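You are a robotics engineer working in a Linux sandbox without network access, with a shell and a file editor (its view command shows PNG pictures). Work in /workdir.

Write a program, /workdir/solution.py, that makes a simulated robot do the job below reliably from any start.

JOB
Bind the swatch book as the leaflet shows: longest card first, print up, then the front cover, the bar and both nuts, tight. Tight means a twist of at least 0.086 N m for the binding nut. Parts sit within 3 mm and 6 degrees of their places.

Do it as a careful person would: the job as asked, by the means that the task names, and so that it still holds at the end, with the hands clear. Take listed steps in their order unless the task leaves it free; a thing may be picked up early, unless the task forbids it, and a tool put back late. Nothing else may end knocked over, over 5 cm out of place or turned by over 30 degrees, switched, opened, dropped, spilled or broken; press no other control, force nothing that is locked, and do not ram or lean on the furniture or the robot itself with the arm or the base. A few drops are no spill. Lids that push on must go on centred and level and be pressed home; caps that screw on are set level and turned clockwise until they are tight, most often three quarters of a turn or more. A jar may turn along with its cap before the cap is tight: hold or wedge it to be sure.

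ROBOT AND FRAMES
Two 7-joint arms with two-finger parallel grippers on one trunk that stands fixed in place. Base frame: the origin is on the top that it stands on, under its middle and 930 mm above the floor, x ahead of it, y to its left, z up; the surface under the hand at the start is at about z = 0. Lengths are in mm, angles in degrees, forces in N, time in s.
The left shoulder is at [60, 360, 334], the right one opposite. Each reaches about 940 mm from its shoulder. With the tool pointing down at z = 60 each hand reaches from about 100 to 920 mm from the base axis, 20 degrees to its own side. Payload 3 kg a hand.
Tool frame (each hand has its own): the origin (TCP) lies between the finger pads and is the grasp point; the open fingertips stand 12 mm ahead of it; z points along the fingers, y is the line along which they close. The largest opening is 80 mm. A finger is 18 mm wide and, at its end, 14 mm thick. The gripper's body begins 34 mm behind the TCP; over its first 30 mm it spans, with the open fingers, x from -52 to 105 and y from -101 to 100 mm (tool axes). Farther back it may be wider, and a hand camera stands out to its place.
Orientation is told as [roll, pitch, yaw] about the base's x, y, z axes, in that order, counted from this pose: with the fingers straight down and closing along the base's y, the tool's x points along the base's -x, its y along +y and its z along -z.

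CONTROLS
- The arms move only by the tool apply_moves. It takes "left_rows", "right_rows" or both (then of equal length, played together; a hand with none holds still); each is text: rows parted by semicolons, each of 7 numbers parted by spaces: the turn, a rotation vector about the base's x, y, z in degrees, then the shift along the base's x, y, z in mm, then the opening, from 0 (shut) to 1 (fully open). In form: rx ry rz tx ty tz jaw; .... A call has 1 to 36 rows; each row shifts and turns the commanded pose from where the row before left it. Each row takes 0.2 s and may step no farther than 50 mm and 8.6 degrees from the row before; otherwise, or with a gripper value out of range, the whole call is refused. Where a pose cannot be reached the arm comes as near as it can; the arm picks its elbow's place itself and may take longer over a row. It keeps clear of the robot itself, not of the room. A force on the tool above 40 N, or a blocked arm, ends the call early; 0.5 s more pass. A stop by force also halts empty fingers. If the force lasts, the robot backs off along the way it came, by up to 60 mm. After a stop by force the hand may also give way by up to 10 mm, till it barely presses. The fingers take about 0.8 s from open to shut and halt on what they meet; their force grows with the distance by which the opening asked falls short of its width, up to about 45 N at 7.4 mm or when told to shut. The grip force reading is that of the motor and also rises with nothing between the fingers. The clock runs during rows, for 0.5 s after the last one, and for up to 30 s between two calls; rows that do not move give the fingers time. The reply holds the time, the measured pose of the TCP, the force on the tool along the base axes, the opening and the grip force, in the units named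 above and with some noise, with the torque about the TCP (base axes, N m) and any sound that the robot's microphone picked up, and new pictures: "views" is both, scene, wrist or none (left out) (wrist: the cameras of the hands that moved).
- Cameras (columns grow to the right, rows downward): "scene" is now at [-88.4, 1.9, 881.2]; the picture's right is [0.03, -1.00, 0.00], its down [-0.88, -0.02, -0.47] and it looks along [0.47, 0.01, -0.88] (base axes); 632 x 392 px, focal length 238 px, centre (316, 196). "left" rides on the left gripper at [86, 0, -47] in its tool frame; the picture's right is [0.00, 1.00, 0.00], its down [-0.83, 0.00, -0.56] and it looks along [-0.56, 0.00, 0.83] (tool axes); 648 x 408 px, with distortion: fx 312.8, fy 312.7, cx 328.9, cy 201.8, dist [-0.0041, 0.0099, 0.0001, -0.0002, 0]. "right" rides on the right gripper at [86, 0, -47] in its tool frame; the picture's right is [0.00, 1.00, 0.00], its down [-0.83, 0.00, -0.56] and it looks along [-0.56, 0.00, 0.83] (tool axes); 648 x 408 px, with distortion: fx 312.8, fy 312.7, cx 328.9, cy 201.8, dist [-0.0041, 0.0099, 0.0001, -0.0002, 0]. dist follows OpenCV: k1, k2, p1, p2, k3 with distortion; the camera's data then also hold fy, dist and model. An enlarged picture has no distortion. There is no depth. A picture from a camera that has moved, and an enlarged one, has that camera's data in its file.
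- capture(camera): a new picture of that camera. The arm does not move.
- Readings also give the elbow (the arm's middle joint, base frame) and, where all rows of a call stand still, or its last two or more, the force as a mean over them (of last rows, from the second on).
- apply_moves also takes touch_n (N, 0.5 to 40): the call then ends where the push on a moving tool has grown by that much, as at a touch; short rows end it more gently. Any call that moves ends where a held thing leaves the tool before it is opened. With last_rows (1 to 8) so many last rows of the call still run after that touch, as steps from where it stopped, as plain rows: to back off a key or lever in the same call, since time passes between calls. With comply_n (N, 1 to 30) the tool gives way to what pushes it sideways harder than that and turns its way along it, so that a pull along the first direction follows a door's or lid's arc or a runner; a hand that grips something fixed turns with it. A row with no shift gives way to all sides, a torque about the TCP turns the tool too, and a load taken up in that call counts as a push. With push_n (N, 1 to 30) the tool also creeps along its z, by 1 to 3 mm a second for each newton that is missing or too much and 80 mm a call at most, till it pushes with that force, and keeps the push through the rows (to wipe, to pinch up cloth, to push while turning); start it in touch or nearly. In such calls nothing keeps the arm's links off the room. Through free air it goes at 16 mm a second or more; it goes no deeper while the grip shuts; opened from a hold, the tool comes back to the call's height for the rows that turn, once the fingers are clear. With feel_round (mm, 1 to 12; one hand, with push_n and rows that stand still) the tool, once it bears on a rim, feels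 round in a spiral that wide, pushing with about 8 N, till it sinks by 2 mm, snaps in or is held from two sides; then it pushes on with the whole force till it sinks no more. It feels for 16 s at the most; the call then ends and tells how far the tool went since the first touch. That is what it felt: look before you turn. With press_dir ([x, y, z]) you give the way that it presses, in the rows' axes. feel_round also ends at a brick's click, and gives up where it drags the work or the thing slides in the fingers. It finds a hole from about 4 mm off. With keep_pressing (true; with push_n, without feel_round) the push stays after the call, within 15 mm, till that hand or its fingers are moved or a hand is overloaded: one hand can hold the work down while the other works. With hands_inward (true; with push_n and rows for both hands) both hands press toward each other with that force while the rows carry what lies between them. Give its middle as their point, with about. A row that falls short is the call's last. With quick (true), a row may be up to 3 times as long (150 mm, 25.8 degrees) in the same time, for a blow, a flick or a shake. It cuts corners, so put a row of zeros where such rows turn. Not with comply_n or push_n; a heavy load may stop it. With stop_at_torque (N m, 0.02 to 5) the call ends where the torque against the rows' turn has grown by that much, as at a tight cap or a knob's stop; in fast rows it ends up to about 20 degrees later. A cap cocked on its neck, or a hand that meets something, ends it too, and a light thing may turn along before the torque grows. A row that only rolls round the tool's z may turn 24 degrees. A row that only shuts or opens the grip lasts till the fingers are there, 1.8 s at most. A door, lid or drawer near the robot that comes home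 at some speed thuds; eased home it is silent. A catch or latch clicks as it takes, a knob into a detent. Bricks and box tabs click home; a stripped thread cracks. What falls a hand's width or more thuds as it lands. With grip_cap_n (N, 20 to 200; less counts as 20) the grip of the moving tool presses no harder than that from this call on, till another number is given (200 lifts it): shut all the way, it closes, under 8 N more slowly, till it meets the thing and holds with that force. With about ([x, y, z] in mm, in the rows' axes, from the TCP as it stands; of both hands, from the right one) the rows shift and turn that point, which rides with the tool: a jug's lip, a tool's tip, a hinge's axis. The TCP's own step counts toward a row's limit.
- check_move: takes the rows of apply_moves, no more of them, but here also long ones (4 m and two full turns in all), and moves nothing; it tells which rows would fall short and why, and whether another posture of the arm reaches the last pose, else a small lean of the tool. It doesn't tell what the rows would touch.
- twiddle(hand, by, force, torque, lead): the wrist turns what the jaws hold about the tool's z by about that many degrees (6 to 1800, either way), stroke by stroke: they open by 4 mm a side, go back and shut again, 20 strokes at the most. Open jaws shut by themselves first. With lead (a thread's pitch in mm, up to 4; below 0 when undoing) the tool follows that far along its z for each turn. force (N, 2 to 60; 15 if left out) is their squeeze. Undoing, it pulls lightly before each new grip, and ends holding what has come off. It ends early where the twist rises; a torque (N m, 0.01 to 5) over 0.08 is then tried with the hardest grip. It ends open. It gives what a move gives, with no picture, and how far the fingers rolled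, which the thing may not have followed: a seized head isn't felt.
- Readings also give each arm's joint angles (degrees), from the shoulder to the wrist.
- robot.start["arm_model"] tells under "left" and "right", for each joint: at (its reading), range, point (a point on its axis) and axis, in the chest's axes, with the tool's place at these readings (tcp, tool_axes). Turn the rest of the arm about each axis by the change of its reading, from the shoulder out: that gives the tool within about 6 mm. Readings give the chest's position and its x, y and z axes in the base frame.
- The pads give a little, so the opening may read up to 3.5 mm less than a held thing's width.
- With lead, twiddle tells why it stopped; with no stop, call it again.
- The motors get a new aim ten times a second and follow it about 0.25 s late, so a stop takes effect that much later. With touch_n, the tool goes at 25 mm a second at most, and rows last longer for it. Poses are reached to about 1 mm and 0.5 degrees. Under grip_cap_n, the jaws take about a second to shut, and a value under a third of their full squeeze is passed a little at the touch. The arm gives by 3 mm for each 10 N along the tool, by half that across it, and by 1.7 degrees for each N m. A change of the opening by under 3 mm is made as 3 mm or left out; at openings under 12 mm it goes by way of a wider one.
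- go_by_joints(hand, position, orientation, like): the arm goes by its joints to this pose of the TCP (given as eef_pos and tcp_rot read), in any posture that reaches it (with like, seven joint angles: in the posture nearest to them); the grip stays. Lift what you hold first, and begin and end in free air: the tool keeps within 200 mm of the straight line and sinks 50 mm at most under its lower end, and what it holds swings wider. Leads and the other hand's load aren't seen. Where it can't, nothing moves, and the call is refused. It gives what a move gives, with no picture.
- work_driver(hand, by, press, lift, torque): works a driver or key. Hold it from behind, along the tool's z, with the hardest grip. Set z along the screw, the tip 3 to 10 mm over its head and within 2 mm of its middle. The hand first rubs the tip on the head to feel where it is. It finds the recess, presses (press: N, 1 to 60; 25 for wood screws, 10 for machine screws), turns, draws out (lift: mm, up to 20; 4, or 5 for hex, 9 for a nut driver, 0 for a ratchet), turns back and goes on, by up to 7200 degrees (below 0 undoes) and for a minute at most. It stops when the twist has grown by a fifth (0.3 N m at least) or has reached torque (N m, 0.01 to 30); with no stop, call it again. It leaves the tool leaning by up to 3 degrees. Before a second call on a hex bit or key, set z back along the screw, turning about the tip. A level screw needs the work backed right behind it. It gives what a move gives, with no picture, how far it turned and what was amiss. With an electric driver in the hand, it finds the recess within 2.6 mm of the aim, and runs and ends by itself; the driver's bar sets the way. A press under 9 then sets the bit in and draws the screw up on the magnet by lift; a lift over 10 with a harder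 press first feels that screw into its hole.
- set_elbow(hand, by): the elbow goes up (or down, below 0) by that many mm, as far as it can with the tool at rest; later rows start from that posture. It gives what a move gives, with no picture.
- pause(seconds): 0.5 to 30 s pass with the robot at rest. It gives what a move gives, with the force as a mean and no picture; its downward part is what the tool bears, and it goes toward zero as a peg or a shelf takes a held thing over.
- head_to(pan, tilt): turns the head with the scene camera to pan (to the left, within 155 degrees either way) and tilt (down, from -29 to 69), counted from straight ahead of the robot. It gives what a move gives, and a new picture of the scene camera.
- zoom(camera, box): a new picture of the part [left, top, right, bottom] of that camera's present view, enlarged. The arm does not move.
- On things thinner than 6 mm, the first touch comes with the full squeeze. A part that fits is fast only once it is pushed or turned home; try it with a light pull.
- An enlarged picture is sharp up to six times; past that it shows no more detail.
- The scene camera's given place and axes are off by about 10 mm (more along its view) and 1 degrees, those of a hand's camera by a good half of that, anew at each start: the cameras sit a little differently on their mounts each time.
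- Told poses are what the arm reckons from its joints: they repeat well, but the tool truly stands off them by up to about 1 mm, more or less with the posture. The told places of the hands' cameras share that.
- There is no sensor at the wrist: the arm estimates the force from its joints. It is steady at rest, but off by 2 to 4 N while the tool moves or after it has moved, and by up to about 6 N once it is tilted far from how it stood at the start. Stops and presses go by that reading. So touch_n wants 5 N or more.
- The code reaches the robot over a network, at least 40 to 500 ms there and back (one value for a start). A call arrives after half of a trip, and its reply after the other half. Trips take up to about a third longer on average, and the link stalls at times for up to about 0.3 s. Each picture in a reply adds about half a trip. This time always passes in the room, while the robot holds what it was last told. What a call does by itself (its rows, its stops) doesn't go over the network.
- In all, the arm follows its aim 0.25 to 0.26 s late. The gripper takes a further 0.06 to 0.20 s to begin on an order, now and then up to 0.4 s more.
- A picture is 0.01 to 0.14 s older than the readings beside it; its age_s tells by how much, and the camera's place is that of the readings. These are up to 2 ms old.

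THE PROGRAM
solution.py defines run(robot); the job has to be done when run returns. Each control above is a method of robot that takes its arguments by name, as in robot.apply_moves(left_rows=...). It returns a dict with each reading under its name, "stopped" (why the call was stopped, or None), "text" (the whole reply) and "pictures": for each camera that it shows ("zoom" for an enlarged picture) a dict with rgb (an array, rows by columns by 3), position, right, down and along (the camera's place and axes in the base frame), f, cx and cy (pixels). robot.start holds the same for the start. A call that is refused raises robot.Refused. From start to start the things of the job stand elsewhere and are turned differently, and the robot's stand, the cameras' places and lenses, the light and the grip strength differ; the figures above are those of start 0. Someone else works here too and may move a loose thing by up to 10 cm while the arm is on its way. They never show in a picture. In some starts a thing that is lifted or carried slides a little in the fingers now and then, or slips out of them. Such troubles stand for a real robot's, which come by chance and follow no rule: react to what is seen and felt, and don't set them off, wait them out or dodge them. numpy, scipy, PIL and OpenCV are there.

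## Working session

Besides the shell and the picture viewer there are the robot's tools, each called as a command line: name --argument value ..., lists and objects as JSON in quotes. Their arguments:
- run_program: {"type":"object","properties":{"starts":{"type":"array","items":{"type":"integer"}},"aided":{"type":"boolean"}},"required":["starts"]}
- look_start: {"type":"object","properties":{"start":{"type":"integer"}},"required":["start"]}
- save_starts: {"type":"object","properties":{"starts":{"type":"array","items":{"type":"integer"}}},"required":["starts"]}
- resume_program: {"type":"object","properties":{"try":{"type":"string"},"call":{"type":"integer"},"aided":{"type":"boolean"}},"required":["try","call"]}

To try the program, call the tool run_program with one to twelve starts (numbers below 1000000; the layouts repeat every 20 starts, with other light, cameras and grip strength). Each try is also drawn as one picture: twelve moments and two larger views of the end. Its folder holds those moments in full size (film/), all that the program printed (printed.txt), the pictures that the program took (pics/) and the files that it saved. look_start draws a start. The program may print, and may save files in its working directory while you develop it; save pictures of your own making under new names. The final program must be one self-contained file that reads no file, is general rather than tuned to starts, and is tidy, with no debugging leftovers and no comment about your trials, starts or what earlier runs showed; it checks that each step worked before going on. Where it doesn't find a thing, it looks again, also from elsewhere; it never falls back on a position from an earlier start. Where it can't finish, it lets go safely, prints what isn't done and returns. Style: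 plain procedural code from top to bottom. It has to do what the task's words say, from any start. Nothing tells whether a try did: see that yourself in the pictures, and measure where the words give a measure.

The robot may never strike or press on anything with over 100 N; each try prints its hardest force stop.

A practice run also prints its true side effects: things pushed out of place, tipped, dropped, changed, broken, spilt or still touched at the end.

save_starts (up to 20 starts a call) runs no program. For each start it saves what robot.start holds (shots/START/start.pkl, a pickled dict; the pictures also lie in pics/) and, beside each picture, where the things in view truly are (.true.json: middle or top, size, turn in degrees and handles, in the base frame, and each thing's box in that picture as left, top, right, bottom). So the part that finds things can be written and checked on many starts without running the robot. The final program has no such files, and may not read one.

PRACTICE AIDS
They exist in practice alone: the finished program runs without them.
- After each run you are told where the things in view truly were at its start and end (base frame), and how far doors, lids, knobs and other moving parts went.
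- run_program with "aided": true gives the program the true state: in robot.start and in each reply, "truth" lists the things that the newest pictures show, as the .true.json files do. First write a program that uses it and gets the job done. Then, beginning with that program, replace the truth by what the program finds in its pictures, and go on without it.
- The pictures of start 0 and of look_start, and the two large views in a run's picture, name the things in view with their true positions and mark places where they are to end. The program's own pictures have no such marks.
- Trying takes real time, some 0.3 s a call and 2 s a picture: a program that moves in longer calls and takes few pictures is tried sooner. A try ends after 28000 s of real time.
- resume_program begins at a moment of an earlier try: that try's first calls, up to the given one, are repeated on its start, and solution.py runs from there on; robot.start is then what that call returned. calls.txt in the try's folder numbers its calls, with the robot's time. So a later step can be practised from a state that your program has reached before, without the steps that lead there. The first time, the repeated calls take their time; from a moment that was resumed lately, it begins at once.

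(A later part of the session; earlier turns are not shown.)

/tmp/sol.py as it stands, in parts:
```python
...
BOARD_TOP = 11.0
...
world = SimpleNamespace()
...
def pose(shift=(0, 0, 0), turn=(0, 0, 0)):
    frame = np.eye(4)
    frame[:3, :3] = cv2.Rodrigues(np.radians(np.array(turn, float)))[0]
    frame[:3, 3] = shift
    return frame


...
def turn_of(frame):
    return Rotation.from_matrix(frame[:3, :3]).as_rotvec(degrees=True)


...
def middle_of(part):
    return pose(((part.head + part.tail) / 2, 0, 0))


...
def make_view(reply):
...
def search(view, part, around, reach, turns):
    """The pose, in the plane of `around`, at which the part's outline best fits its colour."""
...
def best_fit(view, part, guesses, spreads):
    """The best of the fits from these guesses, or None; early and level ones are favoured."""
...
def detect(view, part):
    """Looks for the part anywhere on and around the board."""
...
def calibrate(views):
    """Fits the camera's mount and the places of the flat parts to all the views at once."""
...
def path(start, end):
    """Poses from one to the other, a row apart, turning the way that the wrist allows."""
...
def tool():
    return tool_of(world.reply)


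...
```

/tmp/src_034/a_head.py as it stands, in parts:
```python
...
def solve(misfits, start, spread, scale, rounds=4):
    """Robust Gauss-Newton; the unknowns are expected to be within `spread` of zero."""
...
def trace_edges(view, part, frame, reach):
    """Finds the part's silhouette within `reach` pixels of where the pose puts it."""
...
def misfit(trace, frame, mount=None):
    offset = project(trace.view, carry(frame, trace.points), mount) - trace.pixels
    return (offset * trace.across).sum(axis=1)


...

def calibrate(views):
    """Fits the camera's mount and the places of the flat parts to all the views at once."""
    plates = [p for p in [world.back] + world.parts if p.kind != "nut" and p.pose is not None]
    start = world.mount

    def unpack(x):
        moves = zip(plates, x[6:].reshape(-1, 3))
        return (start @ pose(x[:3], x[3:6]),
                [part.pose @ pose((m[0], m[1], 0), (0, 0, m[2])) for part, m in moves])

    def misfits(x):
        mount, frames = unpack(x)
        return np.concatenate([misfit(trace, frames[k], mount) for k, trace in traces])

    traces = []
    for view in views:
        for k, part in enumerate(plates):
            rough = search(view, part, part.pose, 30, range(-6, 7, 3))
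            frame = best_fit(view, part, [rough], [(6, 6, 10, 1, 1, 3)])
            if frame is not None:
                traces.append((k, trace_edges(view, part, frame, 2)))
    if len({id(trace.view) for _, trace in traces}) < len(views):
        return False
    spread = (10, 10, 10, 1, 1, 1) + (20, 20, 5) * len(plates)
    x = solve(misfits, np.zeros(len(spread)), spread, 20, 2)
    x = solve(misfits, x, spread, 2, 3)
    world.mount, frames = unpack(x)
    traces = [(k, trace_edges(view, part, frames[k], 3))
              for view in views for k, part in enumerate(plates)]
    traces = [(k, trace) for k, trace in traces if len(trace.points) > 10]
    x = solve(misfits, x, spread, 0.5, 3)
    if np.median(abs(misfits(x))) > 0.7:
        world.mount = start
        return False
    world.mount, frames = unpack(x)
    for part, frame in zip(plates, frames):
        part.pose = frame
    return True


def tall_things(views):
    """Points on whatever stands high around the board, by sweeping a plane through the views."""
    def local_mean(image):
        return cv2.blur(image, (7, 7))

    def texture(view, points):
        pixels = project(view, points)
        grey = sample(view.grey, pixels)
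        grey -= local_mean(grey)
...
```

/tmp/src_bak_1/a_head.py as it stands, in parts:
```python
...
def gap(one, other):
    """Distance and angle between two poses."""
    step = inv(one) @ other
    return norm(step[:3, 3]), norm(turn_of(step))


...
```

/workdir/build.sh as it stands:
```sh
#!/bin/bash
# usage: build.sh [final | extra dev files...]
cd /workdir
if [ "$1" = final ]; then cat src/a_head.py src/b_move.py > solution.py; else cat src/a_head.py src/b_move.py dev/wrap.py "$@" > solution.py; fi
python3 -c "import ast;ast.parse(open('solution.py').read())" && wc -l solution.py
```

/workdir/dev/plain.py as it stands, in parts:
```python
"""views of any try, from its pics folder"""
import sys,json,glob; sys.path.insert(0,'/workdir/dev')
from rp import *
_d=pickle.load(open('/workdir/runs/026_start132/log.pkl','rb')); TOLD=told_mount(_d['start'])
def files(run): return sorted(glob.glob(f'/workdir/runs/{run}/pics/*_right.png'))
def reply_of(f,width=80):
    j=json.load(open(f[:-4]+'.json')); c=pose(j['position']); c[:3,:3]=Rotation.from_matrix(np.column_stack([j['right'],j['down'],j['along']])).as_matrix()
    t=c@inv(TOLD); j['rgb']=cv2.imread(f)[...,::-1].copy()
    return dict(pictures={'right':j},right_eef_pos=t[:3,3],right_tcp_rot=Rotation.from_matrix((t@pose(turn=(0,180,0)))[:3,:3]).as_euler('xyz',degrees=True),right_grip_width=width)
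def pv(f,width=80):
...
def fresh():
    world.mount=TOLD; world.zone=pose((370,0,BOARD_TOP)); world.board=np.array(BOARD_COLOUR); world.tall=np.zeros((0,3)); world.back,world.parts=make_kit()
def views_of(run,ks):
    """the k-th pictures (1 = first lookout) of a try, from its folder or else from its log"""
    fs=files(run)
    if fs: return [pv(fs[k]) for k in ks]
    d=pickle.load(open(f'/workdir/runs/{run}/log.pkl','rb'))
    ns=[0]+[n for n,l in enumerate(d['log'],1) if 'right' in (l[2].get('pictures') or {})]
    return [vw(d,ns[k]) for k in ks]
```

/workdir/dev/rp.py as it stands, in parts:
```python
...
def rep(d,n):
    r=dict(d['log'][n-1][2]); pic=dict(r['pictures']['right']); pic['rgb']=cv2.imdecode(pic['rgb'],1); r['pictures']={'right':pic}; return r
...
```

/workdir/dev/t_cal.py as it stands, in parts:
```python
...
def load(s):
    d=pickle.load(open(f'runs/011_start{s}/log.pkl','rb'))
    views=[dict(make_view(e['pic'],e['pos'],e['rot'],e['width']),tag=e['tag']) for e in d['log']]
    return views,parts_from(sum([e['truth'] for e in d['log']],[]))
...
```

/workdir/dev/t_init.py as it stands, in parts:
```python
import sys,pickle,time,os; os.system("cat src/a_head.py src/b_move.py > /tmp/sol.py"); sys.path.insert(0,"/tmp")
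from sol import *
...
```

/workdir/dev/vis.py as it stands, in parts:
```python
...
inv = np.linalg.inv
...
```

View /tmp/m.png

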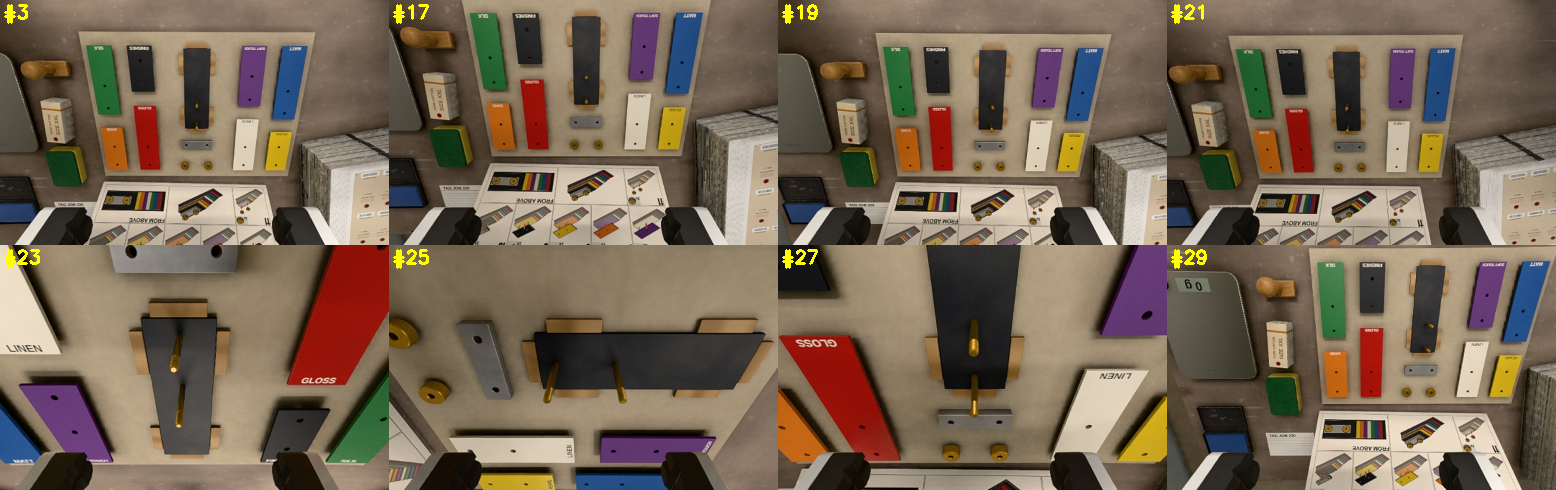

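```bash
cd /workdir; cat dev/t_cal2.py; cat > dev/t_cal3.py <<'EOF'
"""true mounts of all tries, and which views give fits from the told mount"""
import sys; sys.path.insert(0,'/workdir/dev')
from plain import *
out={}
runs=[r for r in sorted(os.listdir('/workdir/runs')) if r[:3] in ('022','023','027','034') or r=='043_start143']
def replies(run):
    fs=files(run)
    if fs: return [reply_of(f) for f in fs[1:14]]
    d=pickle.load(open(f'/workdir/runs/{run}/log.pkl','rb'))
    ns=[n for n,l in enumerate(d['log'],1) if 'right' in (l[2].get('pictures') or {})]
    return [rep(d,n) for n in ns[:13]]
for run in runs:
    rs=replies(run); fresh()
    v=make_view(rs[0])
    for p in [world.back]+world.parts: p.pose=detect(v,p)
    cards=[p for p in world.parts if p.kind=='card' and p.pose is not None]
    world.zone=pose((*np.mean([(c.pose@middle_of(c))[:2,3] for c in cards],axis=0),BOARD_TOP))
    views=[make_view(r) for r in rs[7:13]]
    plates=[p for p in [world.back]+world.parts if p.kind!='nut' and p.pose is not None]
    n=[sum(best_fit(w,p,[search(w,p,p.pose,30,range(-6,7,3))],[(6,6,10,1,1,3)]) is not None for p in plates) for w in views]
    ok=calibrate(views); dm=inv(TOLD)@world.mount
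    print(run,[int(w.tool[2,3]) for w in views],n,ok,dm[:3,3].round(1),turn_of(dm).round(1),flush=True)
    if ok: out[run]=(world.mount.copy(),{p.name:p.pose for p in plates})
pickle.dump(out,open('/tmp/mounts.pkl','wb'))
EOF
export OMP_NUM_THREADS=1; time python3 dev/t_cal3.py
```

```text
import sys; sys.path.insert(0,'dev')
from t_cal import *
import vis
for gamma in (1.0,2.2):
 vis.GAMMA[0]=gamma
 for s in map(int,sys.argv[1:]):
  for hyp in ('camera','tcp'):
    views,parts=load(s)
    mount,Ts=pickle.load(open(f'/tmp/cal{s}.pkl','rb'))
    for v in views: v['camera']=v['told']@mount
    M=[(v,n,measure(v,p,Ts[n],3)) for v in views for n,p in parts.items()]
    M=[a for a in M if len(a[2]['P'])>5]
    if hyp=='tcp':
        ref=np.mean([inv(v['tool'])@v['told'] for v in views],axis=0); ref[:3,3]=[86,0,-47]; ref[:3,:3]=Rotation.from_matrix(ref[:3,:3]).as_matrix()
        for v in views: v['told']=v['tool']@ref
    names=list(parts)
    f0=views[0]['f'].copy(); c0=views[0]['c'].copy()
    def res(x,s,raw=False):
        e=x[-9:]
        mt=mount@pose(x[:3],x[3:6]); out=[]
        for v,n,m in M:
            i=names.index(n)
            T=pose((0,0,x[6]))@Ts[n]@pose((x[7+3*i],x[8+3*i],0),(0,0,x[9+3*i]))
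            hole=(abs(m['P'][:,1])<3.1)&(abs(abs(m['P'][:,0])-25)<3.1)
            P=m['P'].copy()
            if n!='binding bar': P[hole,0]+=e[0]
            P[hole]-=m['N'][hole]*e[1 if n!='binding bar' else 2]
            if n=='back cover': P+=m['N']*e[3]
            if n=='binding bar': P[~hole]+=m['N'][~hole]*e[8]
            v['f']=f0*(1+e[4]/100); v['c']=c0+e[5:7]
            out.append(misfit(v,dict(m,P=P),T,v['told']@mt)+e[7])
        if raw: return out
        return np.concatenate([soft(np.concatenate(out),s),x[:3]/16,x[3:6]/2,x[6:7]/3,x[7:]/5])
    x=np.zeros(7+3*len(parts)+9)
    for sc in (1,0.3): x=least_squares(res,x,args=(sc,),max_nfev=12).x
    r=res(x,1,True); mt=mount@pose(x[:3],x[3:6])
    print(gamma,s,hyp.ljust(6),mt[:3,3],turn_of(mt),'z %.2f'%(Ts['back cover'][2,3]+x[6]-15),'holeoff,r,rbar,cover,f%,cx,cy,bias,bar',x[-9:],np.array([np.median(abs(np.concatenate([q for q,a in zip(r,M) if a[0] is v]))) for v in views]))
022_start103 [361, 359, 360, 110, 109, 110] [9, 9, 9, 7, 6, 8] True [-1.9 -0.8 -6.8] [-0.  -0.6  0.5]
022_start108 [360, 359, 360, 110, 110, 110] [9, 9, 9, 5, 6, 8] True [-1.  -1.1 -2.7] [ 0.  -0.  -0.5]
022_start109 [359, 360, 360, 109, 110, 110] [9, 9, 10, 6, 4, 4] True [ 2.3 -9.9  3.3] [ 0.2  0.5 -0.3]
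022_start111 [359, 360, 359, 110, 110, 110] [10, 10, 10, 5, 4, 8] True [  0.4   3.5 -11.8] [ 0.2 -0.4  0.2]
022_start113 [359, 359, 360, 110, 110, 110] [9, 10, 10, 5, 6, 5] True [-3.4 -2.3  4.5] [-0.6  0.1 -0.4]
022_start118 [360, 359, 359, 110, 109, 109] [9, 9, 10, 6, 6, 8] True [ 0.9  8.1 -0.8] [-0.4  0.4  0.5]
023_start103 [359, 360, 359, 111, 109, 110] [10, 10, 9, 7, 6, 8] True [-2.2 -1.  -6.7] [-0.  -0.6  0.4]
023_start120 [360, 359, 360, 110, 110, 110] [10, 10, 9, 5, 6, 8] True [1.8 1.9 4. ] [ 0.  -0.  -0.7]
023_start121 [360, 360, 360, 109, 110, 110] [8, 9, 10, 7, 6, 8] True [-4.3  0.4  4.7] [ 0.4  0.6 -0. ]
023_start122 [360, 359, 360, 110, 109, 109] [9, 9, 9, 6, 6, 8] True [-1.1  2.7  0.7] [ 0.  -0.2  0.2]
023_start124 [358, 358, 359, 108, 108, 109] [9, 10, 9, 6, 4, 7] True [  4.5   2.1 -15.4] [ 0.1  0.3 -0.3]
023_start125 [360, 359, 360, 109, 110, 109] [8, 10, 9, 7, 6, 8] True [-3.7 -0.5  4.6] [ 0.1 -0.2 -0.1]
023_start126 [359, 360, 359, 110, 109, 110] [8, 10, 10, 5, 6, 7] True [-1.6 -0.6  3.7] [-0.1 -0.3 -0.1]
023_start127 [359, 359, 359, 110, 110, 110] [10, 8, 9, 6, 6, 8] True [ 0.   1.1 -3.3] [-0.1  0.2 -0.1]
023_start129 [360, 360, 360, 110, 110, 110] [9, 10, 9, 6, 6, 8] True [-3.6  2.8 -1.2] [ 0.7  0.3 -0.2]
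023_start130 [359, 359, 360, 110, 110, 110] [9, 10, 10, 5, 6, 8] True [-0.4  0.7 -1.6] [-0.8  0.4  0.4]
027_start151 [360, 359, 360, 110, 110, 110] [9, 10, 10, 3, 3, 1] True [ 4.6  4.7 17.6] [-0.6  0.2 -0.3]
027_start152 [359, 359, 360, 110, 110, 111] [8, 10, 10, 4, 6, 7] True [ 1.7 -1.9 -5.1] [0.6 0.6 0.3]
027_start153 [360, 359, 360, 110, 109, 110] [10, 10, 9, 7, 4, 8] True [ -5.1   4.3 -11.7] [ 0.6 -0.1  0.6]
027_start154 [360, 360, 359, 109, 109, 110] [9, 10, 10, 6, 6, 7] True [0.9 1.4 5.1] [-0.2 -0.3  0.1]
027_start155 [360, 359, 361, 110, 109, 110] [10, 9, 10, 4, 5, 3] True [-7.1 -3.5  8.9] [ 0.2  0.1 -0.3]
027_start156 [360, 360, 359, 109, 109, 109] [9, 10, 10, 5, 5, 4] True [-5.3 -4.1  6.6] [ 0.4  0.3 -0.4]
027_start157 [360, 359, 360, 110, 110, 110] [10, 10, 10, 5, 6, 8] True [-4.4 -5.3  0.2] [-0.1  0.3  0.1]
027_start158 [359, 360, 359, 110, 109, 110] [10, 10, 10, 4, 5, 7] True [-1.5  0.7  7.5] [0.4 0.2 0.2]
027_start159 [360, 359, 359, 110, 109, 110] [10, 9, 9, 7, 6, 8] True [-1.  -3.1 -5.1] [ 0.5 -0.3  0. ]
027_start160 [359, 359, 360, 110, 110, 110] [10, 10, 10, 4, 3, 3] True [ 1.8 -0.3 14.3] [ 0.2  0.  -0.1]
034_start141 [360, 360, 360, 109, 110, 110] [9, 8, 9, 7, 6, 8] True [-1.  -2.9  2.5] [-0.3  0.4 -0.3]
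034_start142 [359, 360, 359, 110, 110, 110] [9, 9, 10, 6, 6, 8] True [0.5 1.  5.6] [-0.4 -0.  -0.2]
034_start143 [359, 359, 360, 110, 110, 110] [10, 10, 10, 5, 2, 1] True [ 6.7 -2.  16.2] [ 0.1  0.  -0.1]
034_start144 [360, 360, 359, 110, 110, 110] [9, 9, 9, 4, 6, 8] True [2.9 2.9 2.1] [-0.6  0.4  0.2]
034_start145 [360, 360, 360, 110, 110, 109] [8, 9, 10, 4, 4, 6] True [1.6 1.5 9.5] [0.2 0.5 0.3]
034_start146 [360, 360, 360, 109, 110, 111] [10, 9, 9, 6, 6, 8] True [-5.9  2.7 -0.6] [ 0.1  0.1 -0.4]
034_start147 [359, 360, 360, 110, 110, 110] [9, 10, 9, 7, 6, 8] True [-2.4  0.2 -1.6] [-0.   0.  -0.2]
034_start148 [359, 360, 360, 110, 109, 110] [10, 9, 9, 7, 6, 7] True [-2.   2.4 -4.2] [-0.4  0.1 -0.3]
034_start149 [360, 360, 360, 109, 110, 110] [8, 8, 9, 5, 5, 7] True [ 4.3 -4.2  2.2] [ 0.2  0.2 -0.8]
034_start150 [360, 359, 359, 110, 109, 111] [9, 10, 10, 5, 5, 8] True [-1.4 -0.6 -3.9] [ 0.5  0.4 -0.6]
034_start172 [360, 359, 360, 110, 110, 110] [9, 8, 9, 7, 4, 8] True [-2.9  3.3 -5.5] [-0.2 -0.3  0.6]
034_start175 [360, 360, 360, 109, 109, 109] [9, 8, 9, 7, 6, 7] True [-1.1 -3.7  2. ] [-0.3 -0.1  0.1]
043_start143 [360, 360, 360, 110, 109, 109] [10, 10, 10, 4, 2, 0] False [0. 0. 0.] [ 0.  0. -0.]
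real	4m40.604s
user	4m37.773s
sys	0m1.787s
```

```bash
cd /workdir; grep -n "def calibrate" src/*.py; python3 - <<'EOF'
p='src/a_head.py'; s=open(p).read()
a=s.index('def calibrate(views):'); b=s.index('def tall_things(views):')
new='''def calibrate(views):
    """Fits the camera's mount and the places of the flat parts to all the views at once.

    It takes two rounds, since a mount that is far off shows few parts in the near views at first.
    """
    plates = [p for p in [world.back] + world.parts if p.kind != "nut" and p.pose is not None]
    start = world.mount

    def unpack(x):
        moves = zip(plates, x[6:].reshape(-1, 3))
        return (start @ pose(x[:3], x[3:6]),
                [part.pose @ pose((m[0], m[1], 0), (0, 0, m[2])) for part, m in moves])

    def misfits(x):
        mount, frames = unpack(x)
        return np.concatenate([[]] + [misfit(trace, frames[k], mount) for k, trace in traces])

    spread = (10, 10, 10, 1, 1, 1) + (20, 20, 5) * len(plates)
    x = np.zeros(len(spread))
    frames = [part.pose for part in plates]
    for _ in range(2):
        traces = []
        for view in views:
            for k, part in enumerate(plates):
                rough = search(view, part, frames[k], 30, range(-6, 7, 3))
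                frame = best_fit(view, part, [rough], [(6, 6, 10, 1, 1, 3)])
                if frame is not None:
                    traces.append((k, trace_edges(view, part, frame, 2)))
        x = solve(misfits, x, spread, 20, 2)
        x = solve(misfits, x, spread, 2, 3)
        world.mount, frames = unpack(x)
    all_used = len({id(trace.view) for _, trace in traces}) == len(views)
    traces = [(k, trace_edges(view, part, frames[k], 3))
              for view in views for k, part in enumerate(plates)]
    traces = [(k, trace) for k, trace in traces if len(trace.points) > 10]
    x = solve(misfits, x, spread, 0.5, 3)
    if not (all_used and traces) or np.median(abs(misfits(x))) > 0.7:
        world.mount = start
        return False
    world.mount, frames = unpack(x)
    for part, frame in zip(plates, frames):
        part.pose = frame
    return True


'''
open('/tmp/old_cal.py','w').write(s[a:b].replace('def calibrate','def old_calibrate'))
open(p,'w').write(s[:a]+new+s[b:])
EOF
cat > dev/t_cal4.py <<'EOF'
"""old and new calibration from mounts that are off by chosen amounts"""
import sys; sys.path.insert(0,'/workdir/dev')
from plain import *
exec(open('/tmp/old_cal.py').read(),sol.__dict__)
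ref=pickle.load(open('/tmp/mounts.pkl','rb')); ref['043_start143']=ref['034_start143']
def replies(run):
    fs=files(run)
    if fs: return [reply_of(f) for f in fs[1:14]]
    d=pickle.load(open(f'/workdir/runs/{run}/log.pkl','rb'))
    ns=[n for n,l in enumerate(d['log'],1) if 'right' in (l[2].get('pictures') or {})]
    return [rep(d,n) for n in ns[:13]]
mode,part,of=sys.argv[1],int(sys.argv[2]),int(sys.argv[3])
rng=np.random.default_rng(part)
for i,run in enumerate(list(ref)):
    if i%of!=part: continue
    rs=replies(run); true=ref[run][0]
    err=None if mode=='told' else np.r_[rng.normal(0,6,2),(24,-24,30)[i%3],rng.normal(0,.6,3)]
    told=TOLD if err is None else true@inv(pose(err[:3],err[3:]))
    fresh(); world.mount=told; v=make_view(rs[0])
    for p in [world.back]+world.parts: p.pose=detect(v,p)
    cards=[p for p in world.parts if p.kind=='card' and p.pose is not None]
    if world.back.pose is None or len(cards)<5: print(run,'no detection',err); continue
    world.zone=pose((*np.mean([(c.pose@middle_of(c))[:2,3] for c in cards],axis=0),BOARD_TOP))
    views=[make_view(r) for r in rs[7:13]]; first=[p.pose for p in [world.back]+world.parts]; out=[]
    for f in ([sol.calibrate] if err is None else [sol.old_calibrate,sol.calibrate]):
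        world.mount=told
        for p,q in zip([world.back]+world.parts,first): p.pose=q
        t=time.process_time(); ok=f(views); out.append((ok,np.round(gap(true,world.mount),2).tolist(),round(time.process_time()-t,1)))
    print(run,len(cards),None if err is None else err.round(1),*out,flush=True)
EOF
export OMP_NUM_THREADS=1; python3 dev/t_cal4.py told 0 2 > /tmp/c0.txt 2>&1 & sleep 3; python3 dev/t_cal4.py told 1 2 > /tmp/c1.txt 2>&1; wait; sort /tmp/c0.txt /tmp/c1.txt
```

```text
src/a_head.py:479:def calibrate(views):
src/final_034.py:479:def calibrate(views):
022_start103 8 None (True, [0.02, 0.0], 3.7)
022_start108 8 None (True, [0.01, 0.0], 3.7)
022_start109 8 None (True, [0.04, 0.01], 3.6)
022_start111 8 None (True, [0.01, 0.0], 3.9)
022_start113 8 None (True, [0.04, 0.01], 3.8)
022_start118 8 None (True, [0.01, 0.0], 3.8)
023_start103 8 None (True, [0.01, 0.0], 3.7)
023_start120 8 None (True, [0.01, 0.0], 3.8)
023_start121 8 None (True, [0.03, 0.01], 3.6)
023_start122 8 None (True, [0.01, 0.0], 3.8)
023_start124 8 None (True, [0.03, 0.0], 3.7)
023_start125 8 None (True, [0.01, 0.0], 3.8)
023_start126 8 None (True, [0.02, 0.01], 3.7)
023_start127 8 None (True, [0.01, 0.0], 3.7)
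023_start129 8 None (True, [0.01, 0.0], 3.7)
023_start130 8 None (True, [0.0, 0.0], 3.9)
027_start151 8 None (True, [0.06, 0.01], 3.7)
027_start152 8 None (True, [0.01, 0.0], 3.9)
027_start153 8 None (True, [0.01, 0.0], 3.8)
027_start154 8 None (True, [0.01, 0.0], 3.9)
027_start155 8 None (True, [0.52, 0.04], 3.7)
027_start156 8 None (True, [0.02, 0.0], 3.8)
027_start157 8 None (True, [0.0, 0.0], 3.8)
027_start158 8 None (True, [0.02, 0.0], 3.9)
027_start159 8 None (True, [0.0, 0.0], 3.8)
027_start160 8 None (True, [0.09, 0.02], 3.8)
034_start141 8 None (True, [0.01, 0.0], 3.9)
034_start142 8 None (True, [0.03, 0.0], 4.0)
034_start143 8 None (True, [0.18, 0.04], 3.8)
034_start144 8 None (True, [0.01, 0.0], 3.9)
034_start145 8 None (True, [0.02, 0.01], 3.8)
034_start146 8 None (True, [0.01, 0.0], 3.9)
034_start147 8 None (True, [0.02, 0.0], 3.9)
034_start148 8 None (True, [0.01, 0.0], 4.1)
034_start149 8 None (True, [0.13, 0.03], 3.8)
034_start150 8 None (True, [0.02, 0.01], 4.0)
034_start172 8 None (True, [0.0, 0.0], 3.8)
034_start175 8 None (True, [0.01, 0.0], 4.0)
043_start143 8 None (True, [0.44, 0.08], 3.7)
```

```bash
cd /workdir; export OMP_NUM_THREADS=1; python3 dev/t_cal4.py off 0 2 > /tmp/c0.txt 2>&1 & sleep 3; python3 dev/t_cal4.py off 1 2 > /tmp/c1.txt 2>&1; wait; sort /tmp/c0.txt /tmp/c1.txt
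```

```text
022_start103 8 [ 0.8 -0.8 24.   0.4  0.1 -0.3] (True, [0.06, 0.02], 2.1) (True, [0.04, 0.01], 3.7)
022_start108 8 [  2.1   4.9 -24.    0.2  -0.8   0.5] (True, [0.06, 0.06], 2.0) (True, [0.02, 0.01], 3.8)
022_start109 8 [ 2.2  7.8 30.   0.6 -0.4 -0.8] (True, [0.42, 0.03], 1.9) (True, [0.07, 0.02], 3.7)
022_start111 8 [ 2.7 -3.2 24.   0.3  0.2  0.2] (True, [0.04, 0.01], 2.0) (True, [0.04, 0.0], 3.7)
022_start113 8 [ -3.7   0.2 -24.   -1.4  -0.1  -0.7] (False, [24.29, 1.59], 1.4) (True, [0.07, 0.01], 3.8)
022_start118 8 [ 0.2  3.3 30.  -0.4 -0.1 -0.3] (True, [0.11, 0.02], 2.1) (True, [0.05, 0.01], 4.0)
023_start103 8 [-4.4 -3.3 24.  -0.2  0.2  0.6] (True, [0.11, 0.01], 2.1) (True, [0.04, 0.01], 3.9)
023_start120 8 [  3.6   0.2 -24.   -0.2  -0.5  -0.2] (True, [0.32, 0.03], 1.9) (True, [0.02, 0.01], 3.8)
023_start121 8 [-0.8  8.2 30.  -0.4  0.2  0.5] (True, [0.5, 0.05], 1.9) (True, [0.03, 0.01], 3.7)
023_start122 8 [ 0.  -1.7 24.   0.8  0.6 -1.6] (True, [0.09, 0.04], 2.0) (True, [0.02, 0.01], 3.8)
023_start124 8 [  0.6  -4.5 -24.   -0.6  -0.3   0.1] (True, [0.1, 0.02], 1.9) (True, [0.09, 0.02], 4.0)
023_start125 8 [-11.3  -1.   30.   -0.3   0.1   0.1] (False, [32.09, 0.31], 2.0) (True, [0.03, 0.01], 3.9)
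023_start126 8 [-6.1 -1.3 24.  -0.1  0.3  0.1] (True, [0.1, 0.01], 2.1) (True, [0.04, 0.01], 3.9)
023_start127 8 [ 12.7  -6.7 -24.   -0.2   1.2   0.4] (True, [0.13, 0.01], 1.9) (True, [0.02, 0.01], 3.7)
023_start129 8 [ 2.1 -3.9 30.  -0.1  0.5  0.9] (True, [13.01, 0.85], 2.0) (True, [0.04, 0.02], 3.7)
023_start130 8 [ 4.  -3.1 24.  -1.   0.1  0.1] (True, [0.01, 0.01], 2.0) (True, [0.02, 0.01], 3.9)
027_start151 8 [ -7.6   9.1 -24.    0.8   0.5   0.2] (True, [0.34, 0.03], 1.9) (True, [0.09, 0.02], 3.9)
027_start152 8 [-7.4 -4.1 30.  -0.  -0.6 -0.1] (True, [4.79, 0.37], 2.0) (True, [0.05, 0.03], 3.9)
027_start153 8 [-1.9  8.7 24.   1.2  1.1  0.8] (True, [0.06, 0.0], 2.0) (True, [0.03, 0.01], 3.9)
027_start154 8 [  0.6   0.2 -24.   -0.3   0.4   0.5] (True, [0.1, 0.03], 2.0) (True, [0.05, 0.01], 3.9)
027_start155 8 [ 2.1 -7.2 30.  -0.   0.4 -0.8] (True, [16.38, 1.77], 1.9) (True, [0.34, 0.05], 3.8)
027_start156 8 [ 1.9 -4.9 24.   0.4 -0.3  0.5] (True, [0.8, 0.08], 2.0) (True, [0.01, 0.0], 4.0)
027_start157 8 [  2.4   2.6 -24.    0.4  -0.7  -0.4] (True, [0.11, 0.02], 2.0) (True, [0.04, 0.01], 3.9)
027_start158 8 [-6.4  5.5 30.  -0.  -0.7 -0.2] (False, [31.17, 0.77], 2.0) (False, [31.17, 0.77], 3.8)
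027_start159 8 [-2.6 -7.  24.   1.  -0.3  0.2] (True, [0.34, 0.03], 2.0) (True, [0.01, 0.02], 3.9)
027_start160 8 [  0.3   1.6 -24.   -0.6  -0.7   0.1] (False, [24.06, 0.9], 1.5) (True, [0.11, 0.01], 3.7)
034_start141 8 [-1.6  9.5 30.   0.8  0.4 -1.3] (True, [0.1, 0.02], 1.8) (True, [0.04, 0.01], 3.6)
034_start142 8 [-2.8  1.4 24.   0.5 -1.   0.2] (True, [0.31, 0.02], 1.8) (True, [0.05, 0.01], 3.4)
034_start143 8 [  0.3   4.1 -24.    0.6  -0.4   1.1] (True, [0.29, 0.07], 1.7) (True, [0.15, 0.02], 3.4)
034_start144 8 [ 7.3 -1.8 30.  -0.5  0.5  0.2] (True, [0.33, 0.02], 1.7) (True, [0.03, 0.01], 3.3)
034_start145 8 [-7.9 -4.  24.   0.6  0.   1.2] (False, [25.58, 1.33], 1.5) (True, [0.08, 0.03], 3.4)
034_start146 8 [  5.4  -2.1 -24.   -0.9  -0.1  -0.3] (False, [24.68, 0.93], 1.4) (True, [0.04, 0.01], 3.2)
034_start147 8 [ 1.1 -3.8 30.  -0.2 -0.7 -0.8] (True, [0.45, 0.08], 1.8) (True, [0.05, 0.01], 3.4)
034_start148 8 [ 4.7  1.2 24.  -1.  -0.7  0.5] (True, [0.11, 0.03], 1.7) (True, [0.02, 0.0], 3.4)
034_start149 8 [  3.8   3.5 -24.    0.8  -0.5   1. ] (True, [0.17, 0.1], 1.7) (True, [0.19, 0.05], 3.3)
034_start150 8 [ 4.1 -3.8 30.  -0.   0.3  0.3] (True, [1.35, 0.06], 1.7) (True, [0.03, 0.01], 3.3)
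034_start172 8 [-1.7  9.4 24.  -0.3 -0.4  0.1] (True, [0.01, 0.01], 1.8) (True, [0.04, 0.01], 3.4)
034_start175 8 [  5.3   1.5 -24.   -0.1  -0.2   0.6] (True, [1.66, 0.28], 1.6) (True, [0.03, 0.01], 3.2)
043_start143 8 [ 6.2  1.  30.  -0.4 -0.8 -0.8] (False, [30.65, 1.22], 1.4) (True, [0.39, 0.06], 3.1)
```

```bash
cd /workdir; ./build.sh final; awk 'length>100' solution.py; python3 -m pyflakes solution.py 2>&1 | head -3; grep -n "open(\|pickle\|truth\|debug" solution.py; md5sum solution.py; cp solution.py src/final_044.py
```

```text
1157 solution.py
python3.13: No module named pyflakes
715173abf2a52067934dd39c7abe6d96  solution.py
```

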